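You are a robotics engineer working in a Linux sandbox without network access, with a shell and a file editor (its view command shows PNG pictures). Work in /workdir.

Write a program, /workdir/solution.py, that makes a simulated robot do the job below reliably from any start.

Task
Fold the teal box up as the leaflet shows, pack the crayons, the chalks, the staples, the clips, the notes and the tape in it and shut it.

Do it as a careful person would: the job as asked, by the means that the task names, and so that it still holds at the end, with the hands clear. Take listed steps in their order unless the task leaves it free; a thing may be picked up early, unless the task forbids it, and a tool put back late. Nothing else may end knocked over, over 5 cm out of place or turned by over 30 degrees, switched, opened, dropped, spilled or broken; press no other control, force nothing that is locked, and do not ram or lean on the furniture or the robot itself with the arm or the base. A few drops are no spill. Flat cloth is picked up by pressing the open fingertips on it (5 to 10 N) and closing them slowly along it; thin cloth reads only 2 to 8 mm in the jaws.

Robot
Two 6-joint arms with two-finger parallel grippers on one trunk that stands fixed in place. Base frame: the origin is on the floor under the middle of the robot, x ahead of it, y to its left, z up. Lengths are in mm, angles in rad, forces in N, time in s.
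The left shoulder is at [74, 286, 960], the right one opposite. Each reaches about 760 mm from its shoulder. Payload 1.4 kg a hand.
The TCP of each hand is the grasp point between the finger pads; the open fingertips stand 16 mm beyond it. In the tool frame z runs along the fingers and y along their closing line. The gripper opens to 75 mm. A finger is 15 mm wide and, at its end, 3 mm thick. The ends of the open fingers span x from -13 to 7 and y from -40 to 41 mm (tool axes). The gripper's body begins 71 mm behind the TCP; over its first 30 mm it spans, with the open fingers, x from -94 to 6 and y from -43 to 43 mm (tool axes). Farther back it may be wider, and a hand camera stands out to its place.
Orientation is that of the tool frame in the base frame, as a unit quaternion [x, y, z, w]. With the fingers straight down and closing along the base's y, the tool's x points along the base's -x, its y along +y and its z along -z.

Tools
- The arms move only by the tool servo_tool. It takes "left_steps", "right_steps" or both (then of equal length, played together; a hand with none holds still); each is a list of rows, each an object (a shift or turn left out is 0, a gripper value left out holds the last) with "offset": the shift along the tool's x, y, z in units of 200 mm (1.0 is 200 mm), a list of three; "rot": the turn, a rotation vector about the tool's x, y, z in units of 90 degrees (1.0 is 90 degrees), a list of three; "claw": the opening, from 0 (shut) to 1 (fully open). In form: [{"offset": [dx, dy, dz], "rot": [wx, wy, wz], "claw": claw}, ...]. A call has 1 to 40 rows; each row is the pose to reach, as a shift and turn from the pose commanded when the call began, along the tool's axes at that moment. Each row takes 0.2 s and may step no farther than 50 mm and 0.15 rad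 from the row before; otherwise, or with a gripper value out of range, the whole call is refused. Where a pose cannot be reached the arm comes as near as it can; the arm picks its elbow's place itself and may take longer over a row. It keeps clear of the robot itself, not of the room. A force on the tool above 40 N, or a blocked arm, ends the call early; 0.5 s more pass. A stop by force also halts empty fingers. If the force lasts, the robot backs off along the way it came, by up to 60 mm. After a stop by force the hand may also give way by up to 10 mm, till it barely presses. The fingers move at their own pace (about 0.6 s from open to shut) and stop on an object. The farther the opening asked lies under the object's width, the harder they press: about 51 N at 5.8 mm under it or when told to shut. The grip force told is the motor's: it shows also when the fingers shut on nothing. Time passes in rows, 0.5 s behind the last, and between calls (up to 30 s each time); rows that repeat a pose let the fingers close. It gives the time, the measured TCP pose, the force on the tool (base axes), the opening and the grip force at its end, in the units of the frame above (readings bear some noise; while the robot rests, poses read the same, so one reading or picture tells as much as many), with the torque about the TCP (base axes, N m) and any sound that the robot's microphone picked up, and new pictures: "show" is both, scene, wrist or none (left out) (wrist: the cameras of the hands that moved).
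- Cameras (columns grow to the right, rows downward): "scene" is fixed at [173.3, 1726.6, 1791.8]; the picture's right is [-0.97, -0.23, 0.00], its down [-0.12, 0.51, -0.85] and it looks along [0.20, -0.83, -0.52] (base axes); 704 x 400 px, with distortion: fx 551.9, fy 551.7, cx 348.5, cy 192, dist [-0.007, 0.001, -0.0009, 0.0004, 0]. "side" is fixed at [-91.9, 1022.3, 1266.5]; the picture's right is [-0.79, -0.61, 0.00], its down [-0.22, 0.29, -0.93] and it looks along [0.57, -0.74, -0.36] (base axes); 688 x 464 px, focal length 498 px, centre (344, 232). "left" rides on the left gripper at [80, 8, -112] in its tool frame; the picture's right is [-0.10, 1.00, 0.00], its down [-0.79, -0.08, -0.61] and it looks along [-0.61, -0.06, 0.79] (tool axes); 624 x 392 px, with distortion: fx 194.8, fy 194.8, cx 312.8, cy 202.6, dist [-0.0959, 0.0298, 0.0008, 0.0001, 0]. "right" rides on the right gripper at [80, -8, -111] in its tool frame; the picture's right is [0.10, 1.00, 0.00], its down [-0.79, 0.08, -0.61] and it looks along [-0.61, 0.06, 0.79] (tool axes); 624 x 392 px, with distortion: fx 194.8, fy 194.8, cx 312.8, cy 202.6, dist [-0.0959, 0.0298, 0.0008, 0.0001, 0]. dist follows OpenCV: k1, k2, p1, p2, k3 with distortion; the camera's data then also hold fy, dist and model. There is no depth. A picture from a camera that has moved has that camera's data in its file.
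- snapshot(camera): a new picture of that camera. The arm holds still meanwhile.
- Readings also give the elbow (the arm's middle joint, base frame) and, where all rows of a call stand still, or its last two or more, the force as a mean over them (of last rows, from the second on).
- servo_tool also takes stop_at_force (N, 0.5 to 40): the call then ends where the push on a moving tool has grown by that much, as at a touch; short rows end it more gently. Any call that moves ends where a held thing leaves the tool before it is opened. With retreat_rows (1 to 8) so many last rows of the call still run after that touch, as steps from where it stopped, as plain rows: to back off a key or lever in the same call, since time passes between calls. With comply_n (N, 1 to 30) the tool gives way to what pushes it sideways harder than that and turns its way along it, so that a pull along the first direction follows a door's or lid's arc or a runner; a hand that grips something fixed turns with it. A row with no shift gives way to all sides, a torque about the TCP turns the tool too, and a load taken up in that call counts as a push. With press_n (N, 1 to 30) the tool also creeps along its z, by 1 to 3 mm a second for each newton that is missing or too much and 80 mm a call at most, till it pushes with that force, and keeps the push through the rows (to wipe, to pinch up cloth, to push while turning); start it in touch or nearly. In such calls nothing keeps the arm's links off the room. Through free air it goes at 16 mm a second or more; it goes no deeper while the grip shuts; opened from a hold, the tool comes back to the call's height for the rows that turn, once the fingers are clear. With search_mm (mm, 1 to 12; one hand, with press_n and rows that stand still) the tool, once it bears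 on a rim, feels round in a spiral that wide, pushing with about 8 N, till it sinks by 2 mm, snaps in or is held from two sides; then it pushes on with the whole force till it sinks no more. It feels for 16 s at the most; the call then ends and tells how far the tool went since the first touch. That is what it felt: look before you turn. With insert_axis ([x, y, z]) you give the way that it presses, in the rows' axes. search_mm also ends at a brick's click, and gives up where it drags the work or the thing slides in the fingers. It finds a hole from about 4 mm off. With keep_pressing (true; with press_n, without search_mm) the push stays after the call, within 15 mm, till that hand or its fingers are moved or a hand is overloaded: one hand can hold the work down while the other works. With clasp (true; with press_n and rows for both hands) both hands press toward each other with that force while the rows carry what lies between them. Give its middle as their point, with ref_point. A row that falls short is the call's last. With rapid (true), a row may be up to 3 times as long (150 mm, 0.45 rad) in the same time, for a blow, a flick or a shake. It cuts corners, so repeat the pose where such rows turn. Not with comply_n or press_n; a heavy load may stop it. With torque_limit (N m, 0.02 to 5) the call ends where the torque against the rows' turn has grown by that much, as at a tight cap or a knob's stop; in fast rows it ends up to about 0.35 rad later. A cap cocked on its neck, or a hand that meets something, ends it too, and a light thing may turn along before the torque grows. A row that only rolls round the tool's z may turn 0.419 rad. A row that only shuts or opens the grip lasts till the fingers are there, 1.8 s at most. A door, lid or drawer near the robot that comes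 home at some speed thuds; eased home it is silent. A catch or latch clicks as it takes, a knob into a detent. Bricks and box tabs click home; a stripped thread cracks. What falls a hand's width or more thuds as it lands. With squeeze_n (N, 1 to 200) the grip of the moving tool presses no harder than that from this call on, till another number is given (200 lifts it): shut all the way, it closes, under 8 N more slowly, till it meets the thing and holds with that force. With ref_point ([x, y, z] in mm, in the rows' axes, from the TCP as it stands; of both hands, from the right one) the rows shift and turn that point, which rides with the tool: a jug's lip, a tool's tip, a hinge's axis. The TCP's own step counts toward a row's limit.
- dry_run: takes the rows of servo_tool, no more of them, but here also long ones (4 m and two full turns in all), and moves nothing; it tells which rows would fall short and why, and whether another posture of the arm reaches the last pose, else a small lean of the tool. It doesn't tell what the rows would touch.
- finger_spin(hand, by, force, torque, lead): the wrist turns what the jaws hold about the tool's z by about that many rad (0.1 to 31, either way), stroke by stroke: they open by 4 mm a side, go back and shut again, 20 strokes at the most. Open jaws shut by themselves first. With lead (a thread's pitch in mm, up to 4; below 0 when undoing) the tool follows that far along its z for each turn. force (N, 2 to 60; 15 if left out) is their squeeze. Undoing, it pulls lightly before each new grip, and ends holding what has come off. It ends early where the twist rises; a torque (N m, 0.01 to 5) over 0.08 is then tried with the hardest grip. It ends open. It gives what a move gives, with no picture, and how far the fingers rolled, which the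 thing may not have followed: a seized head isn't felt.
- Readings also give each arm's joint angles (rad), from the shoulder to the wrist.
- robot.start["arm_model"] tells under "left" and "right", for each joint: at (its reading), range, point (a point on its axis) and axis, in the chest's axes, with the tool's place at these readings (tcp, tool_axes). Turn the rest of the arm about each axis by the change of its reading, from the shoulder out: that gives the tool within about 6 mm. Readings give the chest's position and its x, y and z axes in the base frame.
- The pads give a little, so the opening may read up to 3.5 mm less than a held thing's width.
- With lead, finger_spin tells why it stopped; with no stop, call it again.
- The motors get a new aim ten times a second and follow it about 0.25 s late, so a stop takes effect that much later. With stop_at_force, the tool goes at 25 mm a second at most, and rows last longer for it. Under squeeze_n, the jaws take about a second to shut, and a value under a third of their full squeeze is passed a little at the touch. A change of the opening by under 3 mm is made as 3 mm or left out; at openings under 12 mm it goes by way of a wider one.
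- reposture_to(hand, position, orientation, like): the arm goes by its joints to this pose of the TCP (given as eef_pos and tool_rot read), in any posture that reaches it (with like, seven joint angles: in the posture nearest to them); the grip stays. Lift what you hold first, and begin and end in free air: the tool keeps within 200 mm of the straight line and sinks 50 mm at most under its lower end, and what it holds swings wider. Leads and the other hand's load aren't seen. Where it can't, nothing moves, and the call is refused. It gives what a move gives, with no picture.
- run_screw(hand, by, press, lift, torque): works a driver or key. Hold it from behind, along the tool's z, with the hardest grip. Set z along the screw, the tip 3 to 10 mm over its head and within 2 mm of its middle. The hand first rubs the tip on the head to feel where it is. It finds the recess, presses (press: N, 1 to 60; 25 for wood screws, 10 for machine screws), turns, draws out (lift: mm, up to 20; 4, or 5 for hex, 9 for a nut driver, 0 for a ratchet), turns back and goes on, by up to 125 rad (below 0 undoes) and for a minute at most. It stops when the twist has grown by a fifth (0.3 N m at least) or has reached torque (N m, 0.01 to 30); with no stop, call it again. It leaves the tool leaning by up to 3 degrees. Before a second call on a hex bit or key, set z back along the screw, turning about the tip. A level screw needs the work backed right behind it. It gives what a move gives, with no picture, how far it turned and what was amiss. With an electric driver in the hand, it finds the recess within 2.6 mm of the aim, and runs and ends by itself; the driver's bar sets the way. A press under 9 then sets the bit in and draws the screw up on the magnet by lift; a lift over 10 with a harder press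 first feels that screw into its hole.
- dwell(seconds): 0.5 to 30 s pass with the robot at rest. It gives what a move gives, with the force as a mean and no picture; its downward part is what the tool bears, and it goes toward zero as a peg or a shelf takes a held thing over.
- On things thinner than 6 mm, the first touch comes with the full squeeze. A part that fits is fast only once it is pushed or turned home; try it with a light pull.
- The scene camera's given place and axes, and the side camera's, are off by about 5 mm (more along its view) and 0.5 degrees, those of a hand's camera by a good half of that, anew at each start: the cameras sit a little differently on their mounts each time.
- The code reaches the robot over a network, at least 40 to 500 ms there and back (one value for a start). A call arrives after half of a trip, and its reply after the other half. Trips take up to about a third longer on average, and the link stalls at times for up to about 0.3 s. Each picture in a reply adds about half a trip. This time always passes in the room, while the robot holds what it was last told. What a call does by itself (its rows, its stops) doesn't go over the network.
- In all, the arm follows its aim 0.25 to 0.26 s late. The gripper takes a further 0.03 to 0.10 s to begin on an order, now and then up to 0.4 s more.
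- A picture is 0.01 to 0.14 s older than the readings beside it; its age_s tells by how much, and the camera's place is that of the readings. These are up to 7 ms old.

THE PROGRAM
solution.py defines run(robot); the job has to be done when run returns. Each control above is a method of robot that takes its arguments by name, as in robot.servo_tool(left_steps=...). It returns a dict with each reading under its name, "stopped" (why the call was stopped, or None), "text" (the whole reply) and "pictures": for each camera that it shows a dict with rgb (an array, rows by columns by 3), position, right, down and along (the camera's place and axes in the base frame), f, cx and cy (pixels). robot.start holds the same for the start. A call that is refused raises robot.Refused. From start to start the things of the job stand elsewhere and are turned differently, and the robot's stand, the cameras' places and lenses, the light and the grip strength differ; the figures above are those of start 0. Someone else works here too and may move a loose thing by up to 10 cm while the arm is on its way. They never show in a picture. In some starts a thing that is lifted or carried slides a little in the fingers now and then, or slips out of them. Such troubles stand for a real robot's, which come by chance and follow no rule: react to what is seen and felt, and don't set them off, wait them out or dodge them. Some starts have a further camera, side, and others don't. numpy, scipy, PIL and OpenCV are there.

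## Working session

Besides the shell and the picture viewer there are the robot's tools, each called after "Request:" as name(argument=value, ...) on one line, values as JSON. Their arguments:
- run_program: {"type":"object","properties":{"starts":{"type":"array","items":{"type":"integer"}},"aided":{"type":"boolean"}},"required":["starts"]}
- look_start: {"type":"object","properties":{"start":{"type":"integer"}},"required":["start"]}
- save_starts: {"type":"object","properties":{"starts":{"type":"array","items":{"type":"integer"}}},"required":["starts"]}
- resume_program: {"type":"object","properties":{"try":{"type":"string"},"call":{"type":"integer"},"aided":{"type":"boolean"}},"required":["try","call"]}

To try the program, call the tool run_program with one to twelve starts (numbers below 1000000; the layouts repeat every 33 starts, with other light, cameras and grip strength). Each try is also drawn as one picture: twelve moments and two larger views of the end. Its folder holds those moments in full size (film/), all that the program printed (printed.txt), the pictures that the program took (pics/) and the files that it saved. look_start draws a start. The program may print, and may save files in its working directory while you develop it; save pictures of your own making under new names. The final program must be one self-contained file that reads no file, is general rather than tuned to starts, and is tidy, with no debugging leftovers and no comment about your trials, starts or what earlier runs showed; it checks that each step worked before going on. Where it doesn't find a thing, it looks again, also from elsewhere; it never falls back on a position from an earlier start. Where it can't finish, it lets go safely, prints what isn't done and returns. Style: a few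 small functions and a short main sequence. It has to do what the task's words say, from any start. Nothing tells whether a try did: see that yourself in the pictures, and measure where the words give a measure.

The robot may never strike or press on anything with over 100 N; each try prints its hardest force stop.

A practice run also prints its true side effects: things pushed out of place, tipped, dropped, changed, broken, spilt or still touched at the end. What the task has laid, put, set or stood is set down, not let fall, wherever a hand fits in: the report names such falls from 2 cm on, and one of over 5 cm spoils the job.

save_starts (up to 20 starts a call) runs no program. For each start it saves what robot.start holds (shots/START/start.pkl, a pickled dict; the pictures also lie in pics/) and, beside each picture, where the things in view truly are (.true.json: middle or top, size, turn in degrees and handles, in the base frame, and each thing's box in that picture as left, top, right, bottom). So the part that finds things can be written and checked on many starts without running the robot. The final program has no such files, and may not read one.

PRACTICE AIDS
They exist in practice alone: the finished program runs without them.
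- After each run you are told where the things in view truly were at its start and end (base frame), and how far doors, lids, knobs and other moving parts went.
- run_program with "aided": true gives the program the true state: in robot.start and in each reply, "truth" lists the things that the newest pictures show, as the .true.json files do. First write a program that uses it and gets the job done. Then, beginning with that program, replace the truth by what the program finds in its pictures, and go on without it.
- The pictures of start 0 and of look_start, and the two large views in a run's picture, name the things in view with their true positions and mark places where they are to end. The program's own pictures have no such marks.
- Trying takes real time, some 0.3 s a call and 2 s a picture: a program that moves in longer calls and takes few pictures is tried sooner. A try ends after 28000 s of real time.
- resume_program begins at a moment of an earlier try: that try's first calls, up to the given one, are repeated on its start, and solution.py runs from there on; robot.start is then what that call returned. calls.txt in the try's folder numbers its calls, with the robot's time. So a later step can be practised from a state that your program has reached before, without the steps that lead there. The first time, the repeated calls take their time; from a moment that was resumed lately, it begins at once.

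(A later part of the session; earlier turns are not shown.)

```bash
cd /workdir; cat src/d_arm.py src/e_look.py
```

```text
# ---------------------------------------------------------------- the arms

JOINTS = [0, 1, 3, 4, 5, 6]
STIFFNESS = np.array([80, 80, 80, 10, 10, 10]) * 1e3         # N mm per rad
STICTION = np.array([4.5, 13, 10, 9, 7.5, 7.5]) / 1e3        # rad by which a joint trails its command
FINGER_END, JAWS = 16.0, 75.0
FINGER_OUTLINE = np.array([(-27.1, 0, -28), (-6.8, 0, -2), (5.2, 0, 0), (5.2, 3.1, 0), (5, 5.6, -14), (5, 8.7, -30)])
FINGER = np.array([(x, y, z) for xs, ys, z in (((-7, 5), (0, 3), 0), ((-70, 6), (0, 20), -76)) for x in xs for y in ys])
BODY = np.array(list(itertools.product((-94, 8), (-45, 45), (-74, -150))))
CAMERA = np.array(list(itertools.product((55, 105), (-30, 30), (-111, -151))))

Aim = collections.namedtuple('Aim', 'pose gap push', defaults=(None, None, (0, 0, 0)))


def hand_parts(gap):
    """The corners of the fingers, the gripper's body and the camera, in the frame of the fingertips."""
    return [(FINGER + Y * gap / 2) * [1, side, 1] for side in (1, -1)] + [BODY, CAMERA]


def pointing(point, yaw, pitch=0, roll=0):
    """The fingertips at a point, pointing down and by pitch toward yaw."""
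    return pose(Rotation.from_euler('ZYZ', [yaw, 180 - pitch, roll], degrees=True).as_matrix(), point)


class Arm:
    """One arm: its kinematics, what was learnt of its errors and what it was last told.  Poses are the fingertips'."""

    def __init__(self, start, name):
        model = start['arm_model'][name]
        chest = np.round(start['chest position'], -1)
        self.name = name
        self.axes = unit(np.array(model['axis'])[JOINTS])
        self.pivots = np.array(model['point'])[JOINTS] + chest
        self.rest = np.array(model['at'])[JOINTS]
        self.low, self.high = np.array(model['range'])[JOINTS].T
        tool = Rotation.from_matrix(np.array(model['tool_axes']).T).as_matrix()
        self.home = pose(tool, model['tcp'] + chest) @ shift(0, 0, FINGER_END)
        self.shoulder = np.r_[self.pivots[0, :2], self.pivots[1, 2]]
        self.offsets = np.zeros(6)
        self.gap, self.adrift = JAWS, False
        self.note(start)
        self.restart(start)
        self.mount = inv(self.command @ shift(0, 0, FINGER_END)) @ View(start['pictures'][name]).pose

    def note(self, reply):
        self.read = np.array(reply[self.name + '_joint angles'])[JOINTS]
        self.opening = reply[self.name + '_opening']
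        self.force = np.array(reply[self.name + '_wrist_force'])

    def restart(self, reply):
        """Go on from the measured pose, as the robot does after a stop."""
        self.command = pose(Rotation.from_quat(reply[self.name + '_tool_rot']).as_matrix(), reply[self.name + '_eef_pos'])
        self.joints, self.lead, self.push = self.read, np.zeros(6), np.zeros(3)
        self.goal = self.tip()

    def forward(self, joints):
        """The nominal pose at these joints, and how its point moves with each."""
        frame, axes, pivots = np.eye(4), [], []
        for axis, pivot, angle in zip(self.axes, self.pivots, np.degrees(joints - self.rest)):
            axes.append(frame[:3, :3] @ axis)
            pivots.append(apply(frame, pivot))
            frame = frame @ turn(axis, angle, pivot)
        frame = frame @ self.home
        return frame, np.cross(axes, frame[:3, 3] - pivots)

    def tip(self, joints=None):
        return self.forward((self.read if joints is None else joints) + self.offsets)[0]

    def solve(self, poses):
        """The joints for each of the poses, and how much room each leaves to the arm's limits (rad)."""
        sign, upper, fore, bend = np.sign(self.axes[0, 2]), 264.0, 252.2, 0.2402
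        across, along = poses[..., :3, 0], poses[..., :3, 2]
        wrist = poses[..., :3, 3] - 44 * across - (166.4 + FINGER_END) * along - self.shoulder
        out = unit(wrist * [1, 1, 0])
        slope = np.arctan2((along * out).sum(-1), along[..., 2]) % (2 * np.pi)
        normal = out * np.cos(slope)[..., None] - Z * np.sin(slope)[..., None]
        radius = norm(wrist[..., :2], axis=-1) - 20 - 74 * np.sin(slope)
        height = wrist[..., 2] - 74 * np.cos(slope)
        stretch = (radius ** 2 + height ** 2 - upper ** 2 - fore ** 2) / (2 * upper * fore)
        elbow = np.arccos(np.clip(stretch, -1, 1))
        lift = np.arctan2(radius, height) - np.arctan2(fore * np.sin(elbow), upper + fore * np.cos(elbow))
        roll = np.arctan2((across * np.cross(along, normal)).sum(-1), (across * normal).sum(-1))
        joints = np.stack([sign * np.arctan2(out[..., 1], out[..., 0]), lift, elbow + bend, slope - lift - elbow - bend,
                           np.arccos(sign * (along * np.cross(Z, out)).sum(-1)), sign * roll], -1) - self.offsets
        room = np.minimum(joints - self.low, self.high - joints).min(-1)
        return joints, np.minimum(room, 2 * (0.98 - stretch))

    def nearest(self, target):
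        """The joints for a pose, the hand leaning and rolling just as much as it takes to get there."""
        leans = np.radians(np.r_[0:70:0.25, 0:-50:-0.25])
        poses = np.repeat(target[None], len(leans), 0)
        side = unit(np.cross(target[:3, 3] - self.shoulder, Z))
        poses[:, :3, :3] = Rotation.from_rotvec(np.outer(leans, side)).as_matrix() @ target[:3, :3]
        for _ in range(2):
            roll = self.solve(poses)[0][:, 5]
            excess = (roll - np.clip(roll, self.low[5] + 0.04, self.high[5] - 0.04)) * np.sign(self.axes[0, 2])
            poses[:, :3, :3] = poses[:, :3, :3] @ Rotation.from_rotvec(np.outer(-excess, Z)).as_matrix()
        joints, room = self.solve(poses)
        return np.clip(joints[np.argmin(abs(leans) + 1e3 * np.maximum(0.02 - room, 0))], self.low, self.high)

    def line(self, aims, step):
        """Rows of joints, gap and push that go straight from aim to aim, by step mm at a time."""
        rows = []
        for target, gap, push in aims:
            target, push = self.goal if target is None else target, np.array(push, float)
            self.gap = self.gap if gap is None else gap
            distance, angle = apart(self.goal, target)
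            count = int(np.ceil(max(distance / step, angle / min(7, 0.6 * step), norm(push - self.push) / 3, 1)))
            rows += [(self.nearest(blend(self.goal, target, part)), self.gap, self.push + (push - self.push) * part)
                     for part in np.arange(1, count + 1) / count]
            self.goal, self.push = target, push
        return rows

    def swing(self, target, gap=None):
        """Rows that go to a pose joint by joint, never lower than at either end."""
        ends = np.array([self.nearest(self.goal), self.nearest(target)])
        self.goal, self.push, self.gap = self.tip(ends[1]), np.zeros(3), self.gap if gap is None else gap
        heights = [self.tip(joints)[2, 3] for joints in ends]
        count = int(np.ceil(max(apart(self.tip(ends[0]), self.goal)[0] / 35, np.ptp(ends, axis=0).max() / 0.11, 1)))
        rows = []
        for part in np.arange(1, count + 1) / count:
            joints = ends[0] + (ends[1] - ends[0]) * part
            sag = heights[0] + (heights[1] - heights[0]) * part - self.tip(joints)[2, 3]
            rows.append((self.nearest(shift(0, 0, sag) @ self.tip(joints)) if sag > 1 else joints, self.gap, self.push))
        return rows

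    def give(self, joints, push):
        """How far the soft joints give under a push, short of where the robot would take the arm for blocked."""
        slopes = self.forward(joints)[1]
        bend = slopes @ push / STIFFNESS
        return bend * min(1, 110 / max(norm(bend @ slopes), 1))

    def order(self, joints, push):
        """The pose to command so that the soft joints come to these angles and press with this force."""
        self.lead = np.clip(self.lead + 3 * (joints - self.joints), -STICTION, STICTION)
        self.joints = joints
        asked = joints + self.lead + self.give(joints, push)
        return self.forward(np.clip(asked, self.low + 0.006, self.high - 0.006))[0] @ shift(0, 0, -FINGER_END)

    def strained(self, aim):
        """Where the fingertips are with this aim, and where they are told to go so as to push."""
        joints = self.nearest(aim.pose)
        return self.tip(joints), self.tip(joints + self.give(joints, aim.push))

    def view(self, picture):
        """The hand camera's picture, placed by the corrected kinematics and with the hand itself masked."""
        view = View(picture)
        view.pose = self.tip() @ self.mount
        for corners in hand_parts(self.opening)[:3]:
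            cv2.fillConvexPoly(view.clear, cv2.convexHull(np.int32(view.project(apply(inv(self.mount), corners)))), 0)
        view.clear = cv2.erode(view.clear, np.ones((7, 7), np.uint8), borderValue=0)
        return view

    def fit_mount(self, views):
        """Correct the camera's place on the hand by where the open fingers show in these pictures."""
        dark = -np.mean([view.rgb.max(2) for view in views], 0)
        corners = FINGER_OUTLINE + Y * self.opening / 2
        pieces = [(a + (b - a) * part, unit(b - a)) for a, b in zip(corners, corners[1:])
                  for part in (np.linspace(0.15, 0.85, 6) if norm(b - a) > 5 else [0.5])]
        points, along = (np.vstack([part, part * [1, -1, 1]]) for part in map(np.array, zip(*pieces)))
        points, along, change = apply(inv(self.mount), points), along @ self.mount[:3, :3], np.zeros(3)
        outward = np.cross(unit(points), along) * np.repeat([-1, 1], len(pieces))[:, None]
        for reach in (12, 8, 4, 2):
            pixels, normals = views[0].outline(points - change, along, outward)
            edges, fall = find_edges(dark, pixels, normals, reach)
            change = settle(lambda x: ((views[0].project(points - x) - edges) * normals).sum(1)[fall > 6],
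                            change, np.full(3, 4.0), reach / 8)[0]
        self.mount = self.mount @ shift(*change)


class Rig:
    """Both arms, moved through the robot's calls."""

    def __init__(self, robot):
        self.robot = robot
        self.left, self.right = self.arms = [Arm(robot.start, name) for name in ('left', 'right')]

    def play(self, tracks, **options):
        """Play each arm's rows together; tells whether they ran to their end."""
        count = max(map(len, tracks.values()))
        orders, last = [], {arm: arm.command for arm in tracks}
        for index in range(count):
            rows = {arm: rows[min(index, len(rows) - 1)] for arm, rows in tracks.items()}
            ahead = {arm: arm.order(joints, push) for arm, (joints, _, push) in rows.items()}
            pieces = 1 + int(max(max(np.divide(apart(last[arm], ahead[arm]), (48, 8.2))) for arm in tracks))
            orders += [{arm: (blend(last[arm], ahead[arm], (k + 1) / pieces), rows[arm][1]) for arm in tracks}
                       for k in range(pieces)]
            last = ahead
        for index in range(0, len(orders), 40):
            batch, steps = orders[index:index + 40], {}
            for arm in tracks:
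                moves = [(inv(arm.command) @ order[arm][0], order[arm][1]) for order in batch]
                steps[arm.name + '_steps'] = [
                    {'offset': list(move[:3, 3] / 200), 'rot': list(rotvec(move[:3, :3]) / (np.pi / 2)),
                     'claw': float(np.clip(gap / JAWS, 0, 1))} for move, gap in moves]
                arm.command = batch[-1][arm][0]
            reply = self.robot.servo_tool(**steps, **options)
            for arm in self.arms:
                arm.note(reply)
            if 'now the measured one' in reply['text']:
                for arm in self.arms:
                    arm.restart(reply)
            if 'now the measured one' in reply['text'] or 'out of reach' in reply['text']:
                for arm in tracks:
                    arm.adrift = True
                return False
        return True

    def anchor(self, arm):
        """Tell the arm its whole pose anew: after a stop it is not known exactly what it aims at."""
        arm.note(self.robot.reposture_to(
            hand=arm.name, position=list(arm.command[:3, 3]), like=list(np.insert(arm.read, 2, 0)),
            orientation=list(Rotation.from_matrix(arm.command[:3, :3]).as_quat())))
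        arm.adrift = False

    def move(self, arm, aims, step=25, **options):
        return self.play({arm: arm.line(aims, step)}, **options)

    def picture(self, arm):
        """What a hand's camera sees once the arm has come to rest."""
        arm.note(self.robot.dwell(seconds=0.5))
        return arm.view(self.robot.snapshot(camera=arm.name)['pictures'][arm.name])
# ---------------------------------------------------------------- looking at the box

class Job(Rig):
    """The rig with what is known of the box and its surroundings."""

    def __init__(self, robot):
        super().__init__(robot)
        self.frame = on_table(400, 200, -90)
        self.angles = dict.fromkeys(NAMES, 0.0)

    def local(self, arm):
        """An arm's fingertips in the box frame."""
        return inv(self.frame) @ arm.tip()

    def raised(self, but=()):
        """Points on the rims of the panels that stand off the table."""
        rim = carried(panel_frames(self.angles)[RIM_PANEL], RIM_POINT)
        wanted = (rim[:, 2] > 8) & ~np.isin(RIM_PANEL, [NAMES.index(name) for name in but])
        return apply(self.frame, np.vstack([rim[wanted][::2], -Z * 1e3]))

    def travel(self, arm, target, gap=None):
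        """Go to a pose, by way of a height at which the hand clears the box unless it is near."""
        top = 0 if max(apart(arm.goal, target)) < 20 else max(self.raised()[:, 2].max(), TABLE + 40) + 35
        start, end = (shift(0, 0, max(top - spot[2, 3], 0)) @ spot for spot in (arm.goal, target))
        if arm.adrift:
            self.move(arm, [Aim(start)], 35)
            self.anchor(arm)
        return self.play({arm: arm.line([Aim(start)], 35) + arm.swing(end, gap) + arm.line([Aim(target)], 35)})

    def aims(self, poses, gap=None, down=0):
        return [Aim(self.frame @ local, gap, -down * Z) for local in poses]

    def from_shoulder(self, arm, point, pitch=0, roll=0):
        """The pose in the box frame at a point of it, leaning away from the arm's shoulder."""
        return pointing(point, heading(point - apply(inv(self.frame), arm.shoulder)), pitch, roll)


def measure(job, arm, view, guesses=({},), tilt=1.0):
    """Update the box's pose and angles from a view, trying each guess at the angles; tells whether it showed."""
    pivot, start = job.local(arm)[:3, 3], place_of(job.frame)
    for attempt in range(2):
        fits = []
        for guess in guesses:
            angles = {**job.angles, **guess}
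            loose = {**{name: 3 for name in NAMES if abs(angles[name]) > 4}, **dict.fromkeys(guess, 15)}
            place = start
            if attempt:
                around = itertools.product(range(-120, 121, 30), range(-120, 121, 30), range(-36, 37, 12))
                place = search_box([view], angles, start + np.array(list(around)))[0]
            frame, angles, spread, share = fit_box(view, on_table(*place), angles, loose, (24, 16, 8, 4, 2), pivot, tilt)
            fits.append((share - 4 * teal_mismatch(view, frame, angles), frame, angles, spread))
        quality, frame, angles, spread = max(fits, key=lambda fit: fit[0])
        if quality > 0.55 and spread[3:6].max() < 4:
            job.frame, job.angles = frame, angles
            return True
    return False


def overview(job, arm, guesses=({},), tilt=1.0):
    """Look at the whole box from above, from one place after another till it shows."""
    for point, pitch, roll in (((0, 0, 170), 15, 0), ((0, 0, 250), 25, 50), ((0, 0, 250), 25, -50)):
        job.travel(arm, job.frame @ job.from_shoulder(arm, np.array(point), pitch, roll))
        if measure(job, arm, job.picture(arm), guesses, tilt):
            return
    raise Failed('the box was lost from sight')


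def look(job, arm, guesses=({},)):
    """Measure the box from where the hand is, or else from above; tells by how much it was off there."""
    here, before = arm.goal, job.frame
    if not measure(job, arm, job.picture(arm), guesses):
        job.move(arm, [Aim(shift(0, 0, 80) @ here)])
        overview(job, arm, guesses)
        job.travel(arm, shift(0, 0, 80) @ here)
        return np.inf
    return norm(apply(job.frame @ inv(before), here[:3, 3]) - here[:3, 3])


def park(job, arm):
    side = np.sign(arm.shoulder[1])
    spot = pointing(arm.shoulder + [210, 90 * side, -20], 20 * side)
    if apart(arm.goal, spot)[0] > 20:
        job.travel(arm, spot)


def find_blank(job):
    """Find the flat blank in the first pictures, or else in new ones from above the table."""
    pictures = job.robot.start['pictures']
    views = [arm.view(pictures[arm.name]) for arm in job.arms]
    views += [View(picture) for name, picture in pictures.items() if name not in ('left', 'right')]
    places = list(itertools.product(range(250, 650, 50), range(-400, 500, 50), range(0, 360, 20)))
    for yaw in (-25, 0, -50, None):
        place, cover = search_box(views, job.angles, places)
        if cover > 0.4:
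            job.frame = on_table(*place)
            return
        if yaw is not None:
            job.travel(job.left, pointing(job.left.shoulder + apply(turn(Z, yaw), [330, 0, 40]), yaw, 25))
            views = [job.picture(job.left)]
    raise Failed('the box was not found')


def calibrate(job):
    """Learn both cameras' mounts and both arms' joint offsets from pictures of the flat blank."""
    seen = []
    for arm, side in zip(job.arms, (1, -1)):
        views = []
        for back, height, pitch, roll in ((0, 170, 15, 0), (20, 110, 10, 60), (0, 100, 40, 10), (60, 120, 10, -60)):
            point = Z * height + back * unit(apply(inv(job.frame), arm.shoulder) * [1, 1, 0])
            job.travel(arm, job.frame @ job.from_shoulder(arm, point, pitch, roll * side), JAWS)
            views.append(job.picture(arm))
            if measure(job, arm, views[-1], tilt=4):
                seen.append((arm, arm.read, inv(job.frame) @ views[-1].pose, place_of(job.frame)))
                job.frame = on_table(*place_of(job.frame))
        arm.fit_mount(views)
        park(job, arm)
    if any(sum(sight[0] is arm for sight in seen) < 2 for arm in job.arms):
        return False

    def misses(x):
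        job.left.offsets, job.right.offsets = x[:6] / 20, x[6:12] / 20
        pairs = [(arm.tip(read), on_table(*x[12:]) @ camera @ inv(arm.mount)) for arm, read, camera, _ in seen]
        return np.concatenate([x[:12]] + [np.r_[(a - b)[:3, 3], 200 * rotvec(a[:3, :3] @ b[:3, :3].T)] for a, b in pairs])

    best = least_squares(misses, np.r_[np.zeros(12), seen[0][3]], loss='soft_l1', f_scale=2).x
    job.frame, worst = on_table(*best[12:]), abs(misses(best)[12:]).max()
    for arm in job.arms:
        arm.goal = arm.tip(arm.joints)
    return worst < 6
```

```bash
cd /workdir; cat src/f_carry.py src/f_fold.py src/g_tray.py
```

```text
# ---------------------------------------------------------------- moving the box

def pinch(point, direction, flip):
    """The jaws across the flat card, their tips at this point of it and pointing this way along it."""
    along = np.r_[cos_sin(direction), 0]
    return pose(np.array([np.cross(flip * Z, along), flip * Z, along]).T, [*point, CARD / 2])


def panel(job, name, **angles):
    """A panel's pose in the box frame, with some angles changed."""
    return panel_frames({**job.angles, **angles})[NAMES.index(name)]


def carry(job, arm, place):
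    """Take the box by a standing side and slide it to a place."""
    def route():
        start = place_of(job.frame)
        change = np.r_[place[:2] - start[:2], wrap(place[2] - start[2])]
        return np.array([on_table(*start + change * part) for part in np.linspace(0, 1, 7)])

    grips = np.array([panel(job, name) @ pinch((sign * 124, y), 90 + sign * 90 + pitch, flip)
                      for name, sign in (('left side', -1), ('right side', 1)) if job.angles[name] > 55
                      for y in (-20, 0, 20) for pitch in range(-30, 31, 10) for flip in (1, -1)])
    room = arm.solve(route()[:, None] @ grips)[1].min(0)
    free = clearance(job.frame @ grips, 30, job.raised(('left side', 'right side')))
    grip = grips[np.argmax(np.minimum(room, 0.4) + np.minimum(free - 10, 0) / 20 - grips[:, 2, 2])]
    hover(job, arm, grip @ shift(0, 0, -35), 34, 30)
    job.move(arm, job.aims([grip @ shift(0, 0, -35), grip]), step=15)
    job.move(arm, job.aims([grip] * 4, 0), squeeze_n=30)
    frames = route()
    job.move(arm, [Aim(shift(0, 0, 3) @ frame @ grip) for frame in frames] + [Aim(frames[-1] @ grip)], step=15)
    job.frame = frames[-1]
    trace(job, arm, 'carried')
    job.move(arm, job.aims([grip] * 3, 34) + job.aims([grip @ shift(0, 0, -35), shift(0, 0, 30) @ grip @ shift(0, 0, -35)]))
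    look(job, arm)


def tip_over(job, arm, wall, most):
    """Take the tray by a side and tip it over a wall's hinge, so that the table bends the wall up."""
    outward = PANELS[wall][1]
    sides = (('left side', -1), ('right side', 1))
    grips = np.array([panel(job, name) @ pinch((sign * 116, outward[1] * y), 90 + sign * 90 + pitch, flip)
                      for name, sign in sides for y in range(10, 56, 5) for pitch in range(-30, 31, 5) for flip in (1, -1)])
    route = np.array([job.frame @ turn(np.cross(Z, outward), angle, 74 * outward) for angle in np.linspace(0, most, 9)])
    room = arm.solve(route[:, None] @ grips)[1].min(0)
    free = np.minimum(clearance(job.frame @ grips, 20, job.raised(dict(sides))), clearance(route[-1] @ grips, 0, -1e3 * Z[None]) - 10)
    best = np.argmax(np.minimum(room, 0.2) + np.minimum(free - 6, 0) / 20 + grips[:, :3, 3] @ outward / 300)
    grip = grips[best]
    print('  grip', grip[:3, 3], grip[:3, 2].round(2), grip[:3, 0].round(2), room[best].round(2), free[best].round())
    hover(job, arm, grip @ shift(0, 0, -45), 26, 30)
    job.move(arm, job.aims([grip @ shift(0, 0, -45), grip]), step=15)
    job.move(arm, job.aims([grip] * 4, 0), squeeze_n=200)
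    route = [Aim(job.frame @ turn(np.cross(Z, outward), angle, 74 * outward) @ grip, 0, -9 * Z) for angle in np.linspace(0, most, 13)]
    for part in (route[:5], route[5:9], route[9:]):
        job.move(arm, part)
        trace(job, arm, 'tip')
    job.move(arm, [aim._replace(push=-2 * Z) for aim in route[::-2]] + job.aims([grip]))
    trace(job, arm, 'back')
    job.move(arm, job.aims([grip] * 3, 34) + job.aims([grip @ shift(0, 0, -45), shift(0, 0, 30) @ grip @ shift(0, 0, -45)]))
# ---------------------------------------------------------------- creasing a flap with one hand

def clearance(poses, gap, points):
    """How far the hand stays from these points, and its body from the table, in each of the poses."""
    parts = hand_parts(gap)
    corners = np.vstack([parts[0][4:], parts[1][4:], *parts[2:]])
    room = (poses[..., 2:3, :3] @ corners.T + poses[..., 2:3, 3:]).min((-1, -2)) - TABLE
    local = (points - poses[..., None, :3, 3]) @ poses[..., :3, :3]
    for part in parts:
        faces = np.unique(ConvexHull(part).equations.round(3), axis=0)
        room = np.minimum(room, (local @ faces[:, :3].T + faces[:, 3]).max(-1).min(-1))
    return room


class Crease:
    """A way for the jaws to stand across a hinge: one finger on the flat card, the other beyond the flap's edge."""

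    def __init__(self, name, along, flip, pitch, most):
        _, self.outward, distance, outline = PANELS[name]
        self.length = {'wall top': 49.9}.get(name, max(np.dot(outline, self.outward[:2])) - distance)
        self.nip = 18 if name == 'wall top' else 9
        self.force = 2.1 * np.ptp(np.dot(outline, np.cross(Z, self.outward)[:2])) / self.length
        self.hinge = self.outward * distance + abs(np.cross(Z, self.outward)) * along
        self.name, self.flip, self.pitch, self.most = name, flip, pitch, most

    def pose(self, inside, lean, gap, height=0):
        """The inner fingertip this far inside the hinge, the hand leaning inward over it."""
        cos, sin = cos_sin(lean)
        span, across = self.outward * cos + Z * sin, self.flip * np.cross(self.outward, Z)
        along = self.outward * sin - Z * cos
        axes = np.array([across, np.cross(along, across), along]).T @ turn(Y, -self.pitch)[:3, :3]
        corner = axes[:, 0] * (5 if self.pitch > 0 else -7 if self.pitch < 0 else 0)
        return pose(axes, self.hinge - self.outward * inside + Z * (CARD + height) + span * gap / 2 - corner)

    def stance(self, inside, angle, depth):
        """The lean and the gap at which the outer finger holds the flap at this angle, its edge that far up the pad."""
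        cos, sin = cos_sin(angle)
        edge = np.array([inside + self.length * cos, self.length * sin - CARD / 2])
        face = edge - 9 * np.array([cos, sin]) + CARD / 2 * np.array([sin, -cos])
        lean = heading(edge) - np.degrees(np.arcsin(min(depth / norm(edge), 1)))
        lean = np.clip(min(max(lean, angle - 90), heading(face)), -3, self.most)
        crossing = (inside * sin + CARD) / np.sin(np.radians(angle - lean)) if angle > 90 + lean else 0
        return lean, max(edge @ cos_sin(lean), crossing)


def choose_crease(job, arm, name, spots, most):
    """The way to stand across a hinge that suits the arm best, and its cost."""
    ways = [Crease(name, along, flip, pitch, most) for along in spots for flip in (1, -1) for pitch in range(-20, 46, 5)]
    poses = job.frame @ np.array([[way.pose(20, lean, 50) for lean in (-3, most / 2, most)] for way in ways])
    room = arm.solve(poses)[1].min(1)
    free = clearance(poses, 50, job.raised((name, 'wall top', 'inner wall'))).min(1)
    costs = (np.array([abs(way.pitch) for way in ways]) + 40 * np.maximum(0.3 - room, 0)
             + 1e3 * np.maximum(0.08 - room, 0) + 10 * np.maximum(10 - free, 0))
    return ways[costs.argmin()], costs.min()


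def hover(job, arm, local, gap, height=60):
    """Bring the hand over a pose in the box frame and measure the box from there till it stays put."""
    for _ in range(4):
        job.travel(arm, job.frame @ shift(0, 0, height) @ local, gap)
        if look(job, arm) < 12:
            return
    raise Failed('the box does not lie still')


def stand(job, arm, way, inside, lean, gap, press):
    """Set the inner finger down on the card and press."""
    hover(job, arm, way.pose(inside, lean, gap), gap, 45)
    job.move(arm, job.aims([way.pose(inside, lean, gap, 10)]))
    job.move(arm, job.aims([way.pose(inside, lean, gap)]) + job.aims([way.pose(inside, lean, gap)], down=press), step=4)


def let_go(job, arm, way, inside, held, free):
    """Let the flap spring back, going from one lean and gap to another about the inner finger, and lift the hand off."""
    stances = np.linspace(held, free, 6)[1:]
    job.move(arm, [Aim(job.frame @ way.pose(inside, lean, gap), gap, -6 * Z) for lean, gap in stances])
    job.move(arm, job.aims([way.pose(inside, *free, height) for height in (0, 6, 70)]))


def pry(job, arm, way, press):
    """Break a flat flap's crease: nip its cut edge against the finger on the card and rock the hand inward."""
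    gap = way.length + way.nip + 5.5
    stand(job, arm, way, way.nip, -4, gap, press)
    job.move(arm, job.aims([way.pose(way.nip, -4, gap - 5)] * 6, 0, press), squeeze_n=22)
    if job.move(arm, job.aims([way.pose(way.nip, lean, gap - 6) for lean in np.linspace(4, 32, 5)], 0, press)):
        job.move(arm, job.aims([way.pose(way.nip, way.most, gap - 7)], 0, press), squeeze_n=2 * way.force)
    trace(job, arm, 'pry')
    let_go(job, arm, way, way.nip, (way.most, gap - 7), (10, JAWS))


def flatten(job, arm, way, lean, gap, force):
    """With the outer finger on the flap that leans far over, press it down onto the card and let it up again."""
    def aim(angle, lean, force):
        cos, sin = cos_sin(angle)
        tip = (way.length - 7) * np.array([cos, sin]) + CARD / 2 * np.array([sin, -cos - 1]) - gap * np.array(cos_sin(lean))
        return Aim(job.frame @ way.pose(-tip[0], lean, gap, tip[1]), gap, -force * (Z + 0.25 * job.frame[:3, :3] @ way.outward))

    job.move(arm, [aim(132, lean, 22), aim(146, 10, 24), aim(166, 10, force)] + [aim(166, 10, force)] * 5, step=8)
    job.robot.dwell(seconds=12)
    trace(job, arm, 'flat')
    back = [aim(150, 10, 6), aim(125, 5, 2), aim(100, 0, 0), aim(85, 0, 0)]
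    job.move(arm, back + [Aim(shift(0, 0, 60) @ back[-1].pose)], step=10)


def fold_over(job, arm, way, end, force=28):
    """Stand one finger on the card and carry the raised flap over with the other, like a pair of compasses."""
    start, press = job.angles[way.name], 24
    depth = 12 if start > 55 else min(way.length * cos_sin(start)[1], 30)
    inside = max(spot for spot in range(10, int(way.length) + 7) if way.stance(spot, start, depth)[1] < JAWS - 7)
    lean, gap = way.stance(inside, start, depth)
    most = min(end, 132, way.most + np.degrees(np.arccos(max((4 - inside * cos_sin(way.most)[0]) / way.length, -1))))
    stand(job, arm, way, inside, lean, JAWS, press)
    stances = [(lean, gap)] * 4 + [way.stance(inside, angle, depth) for angle in np.r_[start:most:6, [most] * 3]]
    done = job.move(arm, [Aim(job.frame @ way.pose(inside, lean, gap), max(gap - 4, 0), -press * Z)
                          for lean, gap in stances], squeeze_n=2.5 * way.force)
    trace(job, arm, f'fold {inside} {most:.0f} {stances[-1][0]:.0f} {stances[-1][1]:.0f}')
    if done and end > 140 and start > 55:
        flatten(job, arm, way, stances[-1][0], arm.opening + 3, force)
    else:
        let_go(job, arm, way, inside, stances[-1], (max(lean, 3), JAWS))


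def crease(job, name, spots, end, wanted, most=50):
    """Bend a flap of the flat card over so far that it comes to rest at the wanted angle or beyond."""
    arm = job.left
    park(job, job.right)
    for _ in range(6):
        way, cost = choose_crease(job, arm, name, spots, most)
        print(way.hinge, way.flip, way.pitch, round(cost))
        if job.angles[name] < 8:
            pry(job, arm, way, 26)
        else:
            fold_over(job, arm, way, end)
        look(job, arm, [{name: angle} for angle in range(0, int(0.6 * end) + 1, 20)])
        mark(job)
        if job.angles[name] >= wanted:
            return
    raise Failed(f'the {name} would not fold')
# ---------------------------------------------------------------- two-handed folds

BALLS = np.array([(0, 0, -8, 9), (-12, 0, -35, 22), (-30, 0, -70, 42), (-10, 0, -115, 52), (-60, 0, -115, 52),
                  (80, 0, -130, 38), (-44, 0, -185, 48), (-44, 0, -250, 52)], float)


def balls_at(poses):
    """The middles of the balls that stand for a hand, in each of the poses."""
    return np.swapaxes(poses[..., :3, :3] @ BALLS[:, :3].T + poses[..., :3, 3:], -1, -2)


def hold(job, arm, other, aims, rows, force=14, columns=(-60, -30, 0, 30, 60)):
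    """Press the box's floor down with shut fingers, well away from the other hand in its aims."""
    wanted = [job.frame @ job.from_shoulder(arm, np.array([x, y, CARD]), 0) @ turn(X, tilt) @ turn(Y, -pitch) @ turn(Z, roll)
              for x in columns for y in rows for tilt in (-20, 0, 20) for pitch in (10, 25, 40)
              for roll in (-45, 0, 45)]
    both = np.array([arm.strained(Aim(spot, 0, -force * Z)) for spot in wanted if arm.solve(spot)[1] > -0.6])
    theirs = balls_at(np.array([other.strained(aim) for aim in aims]))
    between = norm(balls_at(both)[:, None, :, :, None] - theirs[:, :, None], axis=-1)
    hands = (between - BALLS[:, 3, None] - BALLS[:, 3]).min((1, 2, 3, 4))
    poses = both[:, 0]
    walls = clearance(poses, 0, job.raised())
    room = arm.solve(both)[1].min(1)
    score = np.minimum(hands, 30) + 4 * np.minimum(walls - 10, 0) + 60 * np.minimum(room, 0.2) + 20 * -poses[:, 2, 2]
    best = score.argmax()
    spot = poses[best]
    print('  hold', (inv(job.frame) @ spot)[:3, 3], spot[:3, 2].round(2), hands[best].round(), walls[best].round(), room[best].round(2))
    job.travel(arm, shift(0, 0, 90) @ spot, 0)
    job.move(arm, [Aim(shift(0, 0, 10) @ spot)])
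    job.move(arm, [Aim(spot), Aim(spot, None, -force * Z)], step=4, squeeze_n=200)


def lift_off(job, arm):
    job.move(arm, [Aim(), Aim(shift(0, 0, 8) @ arm.goal), Aim(shift(0, 0, 100) @ arm.goal)])


def ear_sweep(job, arm, name, end):
    """The aims by which shut fingertips behind an ear sweep it round to this angle."""
    side, outward = PANELS[name][:2]
    across, start, sweeps = PANELS[side][1], job.angles[name], []
    down = unit(0.4 * Z - across)
    for fin in (outward, -outward):
        behind = pose(np.array([fin, np.cross(down, fin), down]).T, across * 120 + outward * 115 - Z * 3)
        aims, strain = [], 0
        for angle in np.linspace(start - 22, end, 15):
            frame = job.frame @ panel_frames({**job.angles, name: angle})[NAMES.index(name)]
            spot = arm.tip(arm.nearest(frame @ behind))
            aims.append(Aim(spot, 0, frame[:3, 2] * np.clip((angle - start) / 10, 0, 1.5)))
            strain += apart(spot, frame @ behind)[1]
        sweeps.append((strain, aims))
    return min(sweeps, key=lambda sweep: sweep[0])[1]


def fold_ear(job, arm, holder, end, most, wanted):
    """Fold the ear at one end in with the hand on its side, while the other hand holds the floor."""
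    name = f'{arm.name} {end} ear'
    for _ in range(4):
        park(job, holder)
        hover(job, arm, inv(job.frame) @ ear_sweep(job, arm, name, most)[0].pose, 0, 70)
        sweep = ear_sweep(job, arm, name, most)
        hold(job, holder, arm, sweep, (10, 30, 50) if end == 'front' else (-30, -10, 10))
        job.move(arm, sweep, step=15)
        trace(job, arm, 'ear')
        back = [Aim(aim.pose) for aim in sweep[:5:-1]]
        job.move(arm, back + [Aim(shift(0, 0, 70) @ back[-1].pose)])
        lift_off(job, holder)
        park(job, holder)
        look(job, arm, [{name: angle} for angle in range(0, 91, 22)])
        mark(job)
        if job.angles[name] >= wanted:
            return
    raise Failed(f'the {name} would not fold')


PITCH = [20]


def front_push(job, along, flip, wall, top, fold, lean, gap, inward, upward):
    """The aim with the inner fingertip behind the front flap's end, at these angles of its three creases."""
    angles = {**dict.fromkeys(NAMES, 0), 'front wall': wall, 'wall top': top, 'inner wall': fold}
    edge = apply(panel_frames(angles)[NAMES.index('inner wall')], [along, -169, 0])
    cos, sin = cos_sin(max(wall + top + fold, 100 - lean))
    tip = edge + 11 * np.array([0, cos, -sin]) - Y * 3 * (wall + top + fold < 190)
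    tip[2] = max(tip[2], 0)
    hand = pointing(tip, 90, lean, 90 * flip) @ turn(Y, -PITCH[0] * flip) @ shift(0, -flip * gap / 2, 0)
    return Aim(job.frame @ hand, gap, job.frame[:3, :3] @ [0, inward, upward])


def raise_wall(job, arm, holder, along, flip):
    """Catch the front flap's edge on a finger's pad and lift the front wall."""
    def aim(wall, give, back, inward, upward):
        edge = apply(panel(job, 'inner wall', **{'front wall': wall, 'wall top': give, 'inner wall': give}), [along, -172, 0])
        tip = np.maximum(edge - [0, back, 8], [-np.inf, -np.inf, 0])
        hand = pointing(tip, 90, 14, 90 * flip) @ turn(Y, 12) @ shift(5, flip * 15, 0)
        return Aim(job.frame @ hand, 30, job.frame[:3, :3] @ [0, inward, upward])

    def path():
        return [aim(*row) for row in ((0, 0, 10, 0, 0), (0, 0, 10, 0, -2), (0, 0, 0, 9, -1.5), (13, 7, 0, 9, 5),
                                      (30, 6, 0, 7, 2), (42, 6, 0, 5, 1), (54, 6, 0, 5, 0))]

    park(job, holder)
    hover(job, arm, inv(job.frame) @ path()[0].pose, 30, 70)
    aims = path()
    hold(job, holder, arm, aims, (-20, 0), 22, (20, 40))
    job.move(arm, [Aim(shift(0, 0, 8) @ aims[0].pose)])
    job.move(arm, aims[:2], step=1.5)
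    for part, tag in ((aims[2:3], 'touch'), (aims[3:4], 'lift'), (aims[4:6], 'half'), (aims[6:], 'up')):
        brace = Aim(None, None, -22 * Z - 0.3 * job.frame[:3, 1] * (part[-1].push @ job.frame[:3, 1]))
        assert job.play({arm: arm.line(part, 3 if tag == 'touch' else 6), holder: holder.line([brace], 6)}, squeeze_n=200)
        trace(job, arm, tag)
    back = [aim(wall, 0, back, 0, 0) for wall, back in ((54, 0), (38, 0), (22, 15))]
    job.play({arm: arm.line(back + [Aim(shift(0, 0, 50) @ back[-1].pose)], 12), holder: holder.line([Aim(None, None, -12 * Z)], 6)})
    lift_off(job, holder)
    park(job, holder)


def lock_wall(job, arm, holder, along, flip):
    """Roll the front flap over the ears with one finger and squeeze its tabs home against the other."""
    def path():
        wall, top = job.angles['front wall'], job.angles['wall top']
        rows = [(wall, top, 0, 10, 55, -2, 0), (70, top + 5, 4, 10, 55, 4, -1), (90, max(top, 15) + 5, 9, 8, 55, 8, -6), (91, 45, 9, 8, 55, 6, -9),
                (91, 65, 9, 5, 55, 3, -10), (91, 88, 10, 0, 55, 0, -12),
                (91, 90, 25, 0, 44, -1, -16), (91, 85, 50, 0, 30, 0, -14), (91, 80, 80, 0, 14, 0, -10), (90, 90, 90, 0, 9, 0, -5)]
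        return [front_push(job, along, flip, *row) for row in rows]

    park(job, holder)
    hover(job, arm, inv(job.frame) @ path()[0].pose, 55, 40)
    aims = path()
    hold(job, holder, arm, aims, (30, 55))
    for part, tag in ((aims[:3], 'up'), (aims[3:4], 'bend'), (aims[4:5], 'top'), (aims[5:6], 'level'), (aims[6:7], 'break'), (aims[7:8], 'down'),
                      (aims[8:] + [aims[-1]._replace(gap=0)] * 4, 'shut')):
        assert job.move(arm, part, step=5, squeeze_n=200)
        trace(job, arm, tag)
    job.move(arm, [Aim(None, 40), Aim(None, 40), Aim(shift(0, 0, 90) @ arm.goal)])
    lift_off(job, holder)
    park(job, holder)
```

```bash
cd /workdir; cat src/z_dev.py dbg.py solution.py mk.py mock.py mont.py
```

```text
def trace(*args):
    pass


def mark(*args):
    pass
from sol import *
import sol
np.set_printoptions(precision=1,suppress=True,linewidth=200)
def overlay(v,frame,angles,sc=1.5,text=''):
    im=np.ascontiguousarray(cv2.resize(np.clip(v.rgb*1.5*(.7+.3*v.clear[...,None]),0,255).astype(np.uint8),None,fx=sc,fy=sc,interpolation=cv2.INTER_CUBIC)[:,:,::-1])
    for u in visible_rim(v,inv(v.pose)@frame@panel_frames(angles))[2]: cv2.circle(im,tuple(np.int32(((u+.5)*sc-.5)*8)),8,(0,0,255),-1,cv2.LINE_AA,3)
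    cv2.putText(im,text,(5,20),0,.7,(0,255,255),2); return im
import pickle,time,sys
class Proxy:
    """counts calls, keeps truth"""
    def __init__(s,rb,n=0,T=None): s.rb=rb; s.start=rb.start; s.Refused=rb.Refused; s.n=n; s.T=T or {}; s.fresh={}; s.note(rb.start)
    def note(s,r):
        s.r=r
        if r.get('truth'): s.fresh={t['name'].replace('teal box ',''):t for t in r['truth']}; s.T.update(s.fresh)
    def __getattr__(s,f):
        def call(**k):
            r=getattr(s.rb,f)(**k); s.n+=1; s.note(r)
            ex=[l for l in r['text'].split('\n') if l and not l.startswith(('left_','right_','chest','time_s','left joints','right joints','stops so far'))]
            if f=='servo_tool' and (ex or r['stopped']): print('  !',s.n,[e[:150] for e in ex])
            return r
        return call
    def ang(s):
        b=s.fresh.get('teal box'); sh=lambda k:''.join(w[0] for w in k.split()) if ' ' in k else k
        return ' '.join(f"{sh(k)}:{t['now']:.0f}" for k,t in s.fresh.items() if abs(t.get('now',0))>=1)+(f" box {b['centre'][0]:.0f},{b['centre'][1]:.0f},{b['centre'][2]:.0f} {b['yaw']:.0f} t{b['tilt']:.0f}" if b else '')
Job.__getstate__=lambda s:{k:v for k,v in s.__dict__.items() if k!='robot'}
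SH=lambda k:''.join(w[0] for w in k.split()) if ' ' in k else k
_fit=sol.fit_box; LAST={}
def fit_box_(*a,**k):
    r=_fit(*a,**k); LAST[id(r[0])]=r; return r
sol.fit_box=fit_box_
_measure=sol.measure
def measure_(job,arm,view,*a,**k):
    before=job.frame; LAST.clear(); ok=_measure(job,arm,view,*a,**k); rb=job.robot; r=LAST.get(id(job.frame)) or list(LAST.values())[-1]
    p=arm.tip()[:3,3]; d=apply(job.frame@inv(before),p)-p
    if VERB[0] or not ok: print(f"{rb.n} see{arm.name[0]} {'ok' if ok else 'BAD'} {r[3]:.2f}/{teal_mismatch(view,r[0],r[1]):.2f} d{d}",*[f'{SH(k)}:{v:.0f}' for k,v in r[1].items() if abs(v)>2],'|',rb.ang())
    cv2.imwrite(f'k_{rb.n:03d}_{arm.name}.jpg',overlay(view,r[0],r[1],1,f'{rb.n} see')); pickle.dump((view.pose,np.packbits(view.clear),before,r,dict(rb.T),arm.tip()),open(f'm_{rb.n:03d}.pkl','wb'))
    return ok
sol.measure=measure=measure_; VERB=[1]
def keep(rb,cam,tag):
    r=rb.snapshot(camera=cam); im=np.ascontiguousarray(np.clip(r['pictures'][cam]['rgb'][:,:,::-1]*1.5,0,255).astype(np.uint8)); cv2.putText(im,f'{rb.n} {tag}',(5,20),0,.7,(0,255,255),2); cv2.imwrite(f'k_{rb.n:03d}_{cam}.jpg',im)
def trace(job,arm,tag,cam=None):
    rb=job.robot
    if TRACE[0]: keep(rb,cam or arm.name,tag)
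    print(rb.n,tag,arm.name[0],job.local(arm)[:3,3],'F',arm.force@job.frame[:3,:3],'o',arm.opening,rb.ang() if TRACE[0] else '')
sol.trace=trace; TRACE=[1]
def mark(job,tag=''):
    rb=job.robot; pickle.dump((job,rb.n,rb.T),open(f'st_{rb.n}.pkl','wb')); print(f'== {rb.n} {tag}')
sol.mark=mark
def begin(robot,src=None):
    if not src: return Job(Proxy(robot))
    job,n,T=pickle.load(open(f'/workdir/runs/{src[0]}/st_{src[1]}.pkl','rb')); job.robot=Proxy(robot,n,T)
    for a in job.arms: a.__dict__.setdefault('adrift',False)
    if type(robot).__name__=='Mock': robot.sync(job)
    return job

def lag(job,arm,tag=''):
    arm.note(job.robot.dwell(seconds=0.5)); a,b=arm.tip(),arm.tip(arm.joints); print(job.robot.n,'lag',tag,arm.name,(a-b)[:3,3],np.degrees(rotvec(a[:3,:3]@b[:3,:3].T)))
import sys; sys.path.insert(0,'/workdir')
from dbg import *
def run(robot):
    job=begin(robot,('050_start15',223)); arm=job.left
    park(job,job.right)
    tip_over(job,arm,'front wall',70)
    look(job,arm,[{'front wall':a} for a in (0,15,30)]); mark(job)
    assert job.angles['front wall']>12
    lock_wall(job,arm,job.right,-20,1)
    look(job,arm,[{'front wall':90,'wall top':90,'inner wall':90,'left front ear':90,'right front ear':90,'left side':90,'right side':90},{'front wall':50,'wall top':45,'inner wall':30},{'front wall':50,'wall top':45,'inner wall':0}]); mark(job)
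import glob
open('/workdir/sol.py','w').write('\n\n'.join(open(f).read() for f in sorted(glob.glob('/workdir/src/[a-z]_*.py'))))
"""kinematic stand-in for smoke tests"""
from dbg import *
import dv,copy
class Mock:
    class Refused(Exception): pass
    def __init__(s,n,state=None):
        s.start=pickle.load(open(f'/workdir/shots/{n}/start.pkl','rb')); s.A={h:Arm(s.start,h) for h in ('left','right')}
        b=dv.truth(n)['teal box']; s.B=on_table(*b['centre'][:2],b['yaw']); s.ang={k:0 for k in NAMES}; s.start['truth']=list(dv.truth(n).values()); s.rows=0; s.rays=None
    def reply(s,pics={}):
        r={'text':'','stopped':None,'pictures':pics}
        for h,a in s.A.items():
            r.update({h+'_joint angles':np.insert(a.read,2,0),h+'_opening':a.opening,h+'_wrist_force':[0,0,0],h+'_torque':[0,0,0],h+'_gripper_force':0,h+'_eef_pos':a.command[:3,3],h+'_tool_rot':Rotation.from_matrix(a.command[:3,:3]).as_quat()})
        return r
    def servo_tool(s,left_steps=None,right_steps=None,**k):
        for h,R in (('left',left_steps),('right',right_steps)):
            if not R: continue
            a=s.A[h]; assert len(R)<=40; P=a.command; s.rows+=len(R)
            for r in R:
                T=a.command@pose(rot(np.array(r['rot'])*np.pi/2),np.array(r['offset'])*200); d,g=apart(P,T); assert d<=50 and g<=8.59,(d,g); assert 0<=r['claw']<=1; P=T; q=a.solve((P@shift(0,0,16))[None])[0][0]; a.read=np.clip(a.read,q-STICTION,q+STICTION)
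            a.command=P; a.opening=R[-1]['claw']*75
        return s.reply()
    def sync(s,job):
        s.job=job; s.B=job.frame; s.ang=dict(job.angles); s.A={a.name:copy.deepcopy(a) for a in job.arms}
    def reposture_to(s,**k): return s.reply()
    def dwell(s,seconds): return s.reply()
    def snapshot(s,camera):
        p=dict(s.start['pictures'][camera])
        if camera in s.A:
            a=s.A[camera]; T=a.tip()@a.mount; p.update(position=T[:3,3],right=T[:3,0],down=T[:3,1],along=T[:3,2])
        v=View(p); H,W=v.teal.shape; px=np.mgrid[:H:2,:W:2].reshape(2,-1).T[:,::-1]
        d,t=cast(inv(v.pose)@s.B@panel_frames(s.ang),v.rays(px)); im=np.where(t[:,None],[25,85,85],np.where(d[:,None]<1e8,[60,45,30],110)).reshape(H//2,W//2,3)
        p['rgb']=cv2.resize(im.astype(np.uint8),(W,H),interpolation=cv2.INTER_NEAREST); return {'text':'','stopped':None,'pictures':{camera:p}}
if __name__=='__main__':
    import solution,os; os.makedirs('/tmp/m',exist_ok=True); os.chdir('/tmp/m'); m=Mock(int(sys.argv[1])); solution.run(m); print('rows',m.rows)
import sys,glob,cv2,numpy as np
d=sorted(glob.glob('/workdir/runs/'+sys.argv[1]+'*'))[-1]; pat=sys.argv[2] if len(sys.argv)>2 else 'k_*'; n=int(sys.argv[3]) if len(sys.argv)>3 else 3; sc=float(sys.argv[4]) if len(sys.argv)>4 else 1
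fs=sorted(sum((glob.glob(d+'/'+p+'.[pj][np]g') for p in pat.split(',')),[])); ims=[cv2.resize(cv2.imread(f),(int(624*sc),int(392*sc)),interpolation=cv2.INTER_AREA if sc<1 else cv2.INTER_CUBIC) for f in fs]
while len(ims)%n: ims.append(ims[0]*0)
cv2.imwrite('/workdir/v/a.png',np.vstack([np.hstack(ims[i:i+n]) for i in range(0,len(ims),n)])); print(d,len(fs))
```

```bash
cd /workdir; ls runs | tail -5; ls runs/055*; cat runs/055*/printed.txt | cut -c1-260; tail -30 runs/055*/calls.txt | cut -c1-200
```

```text
051_start15
052_start15
053_start15
054_start15
055_start15
calls.txt
film
film.png
k_227_left.jpg
k_231_left.jpg
k_233_left.jpg
k_235_left.jpg
k_237_left.jpg
k_240_left.jpg
k_243_left.jpg
k_248_left.jpg
k_250_left.jpg
k_252_left.jpg
k_254_left.jpg
k_256_left.jpg
k_258_left.jpg
k_260_left.jpg
k_265_left.jpg
m_227.pkl
m_240.pkl
m_243.pkl
m_265.pkl
pics
printed.txt
solution.py
st_240.pkl
st_265.pkl
  grip [-106.8  -55.    11. ] [ 0.  -0.4 -0.9] [-0.  -0.9  0.4] 0.26 7.0
227 seel ok 0.91/0.04 d[ 1.1 -2.6  4.4] rs:90 rfe:79 rbe:-46 ls:88 lfe:79 lbe:-43 | ls:88 lfe:78 lbe:-43 rfe:79 box 474,141,741 -86 t0
231 tip l [-106.1  -58.8   18.1] F [-0.4  5.3  8.8] o 2.2 lfe:78 ls:88 fw:22 lbe:-42 bw:-1 rfe:79 box 469,140,769 -86 t22
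233 tip l [-105.8  -69.5   21. ] F [-0.8  3.5  7.5] o 2.2 lfe:84 ls:88 fw:45 lbe:-42 bw:-1 rfe:82 box 453,139,794 -85 t45
235 tip l [-105.8  -80.4   21. ] F [-1.5 -1.9 12.6] o 2.2 lfe:87 ls:87 fw:68 lbe:-42 bw:-1 rfe:86 box 428,138,810 -85 t68
237 back l [-106.7  -52.6   15.6] F [-0.7 -2.5  1.3] o 2.2 lfe:83 ls:88 fw:33 lbe:-42 rfe:78 box 474,139,742 -86 t0
240 seel ok 0.88/0.04 d[ 1.3 -5.2  1.4] fw:32 rs:87 rfe:79 rbe:-47 ls:88 lfe:79 lbe:-43 | ls:89 lfe:84 lbe:-42 fw:32 rfe:78 box 474,134,741 -86 t0
== 240 
243 seel ok 0.85/0.01 d[-2.7 -0.9 -4.6] fw:33 rs:86 rfe:78 rbe:-47 ls:90 lfe:83 lbe:-43 | fw:32 lfe:84 rfe:78 ls:89 rs:85 box 474,134,741 -86 t0
  hold [60.  55.   3.1] [ 0.1  0.5 -0.8] 25.0 11.0 0.16
248 up l [-26.4 -71.2  76.9] F [-2.2 -6.6  3. ] o 54.6 iw:13 wt:21 rs:83 rbe:-45 fw:91 lfe:91 rfe:92 box 481,138,741 -90 t0
250 bend l [-25.  -57.9  64.4] F [-0.4 -4.9  3.7] o 54.9 iw:13 wt:48 fw:91 rs:84 rbe:-45 lfe:92 rfe:94 box 481,138,741 -90 t0
252 top l [-23.9 -54.   52.4] F [-0.5 -1.7  5. ] o 55.2 wt:70 iw:12 fw:91 rs:87 rbe:-45 lfe:92 rfe:95 box 481,138,741 -90 t0
254 level l [-23.7 -59.5  36.2] F [-0.  -0.3  6.2] o 55.2 wt:98 iw:16 fw:89 rs:90 lfe:90 rbe:-45 rfe:90 box 481,138,741 -90 t0
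256 break l [-26.7 -65.7  12.8] F [-0.3  0.8  4. ] o 44.3 fw:89 iw:60 wt:97 lfe:90 rs:90 rbe:-45 rfe:90 box 481,138,741 -90 t0
258 down l [-27.7 -58.3   5.2] F [2.  3.2 3.4] o 30.7 iw:61 fw:89 wt:97 lfe:90 rs:90 rbe:-45 rfe:90 box 480,138,741 -89 t0
260 shut l [-24.6 -64.1   7.1] F [ 0.3  4.7 -0.6] o 8.7 fw:90 iw:109 wt:71 lfe:90 rs:90 rbe:-45 rfe:90 box 479,137,741 -89 t0
265 seel ok 0.77/0.02 d[ 6.2  3.1 -0.1] fw:90 wt:90 iw:90 rs:92 rfe:90 rbe:-46 ls:89 lfe:90 lbe:-43 | wt:70 iw:108 fw:90 lfe:90 rfe:90 ls:90 rs:90 box 479,137,741 -88 t0
== 265 
236 506.7 s servo_tool
237 507.1 s snapshot
238 509.7 s servo_tool
239 511.0 s dwell
240 511.3 s snapshot
241 516.8 s servo_tool
242 518.2 s dwell
243 518.5 s snapshot
244 524.3 s servo_tool
245 526.0 s servo_tool
246 528.4 s servo_tool
247 535.8 s servo_tool
248 536.1 s snapshot
249 538.0 s servo_tool
250 538.3 s snapshot
251 540.0 s servo_tool
252 540.2 s snapshot
253 541.8 s servo_tool
254 542.1 s snapshot
255 543.7 s servo_tool
256 544.1 s snapshot
257 545.5 s servo_tool
258 545.9 s snapshot
259 549.1 s servo_tool
260 549.4 s snapshot
261 551.8 s servo_tool
262 554.7 s servo_tool
263 559.3 s servo_tool
264 560.7 s dwell
265 561.0 s snapshot
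```

```bash
cd /workdir; python3 mont.py 055 'k_25*,k_26*' 3 0.8; ls v
```

```text
/workdir/runs/055_start15 7
a.png
b.png
m0.png
m1.png
```

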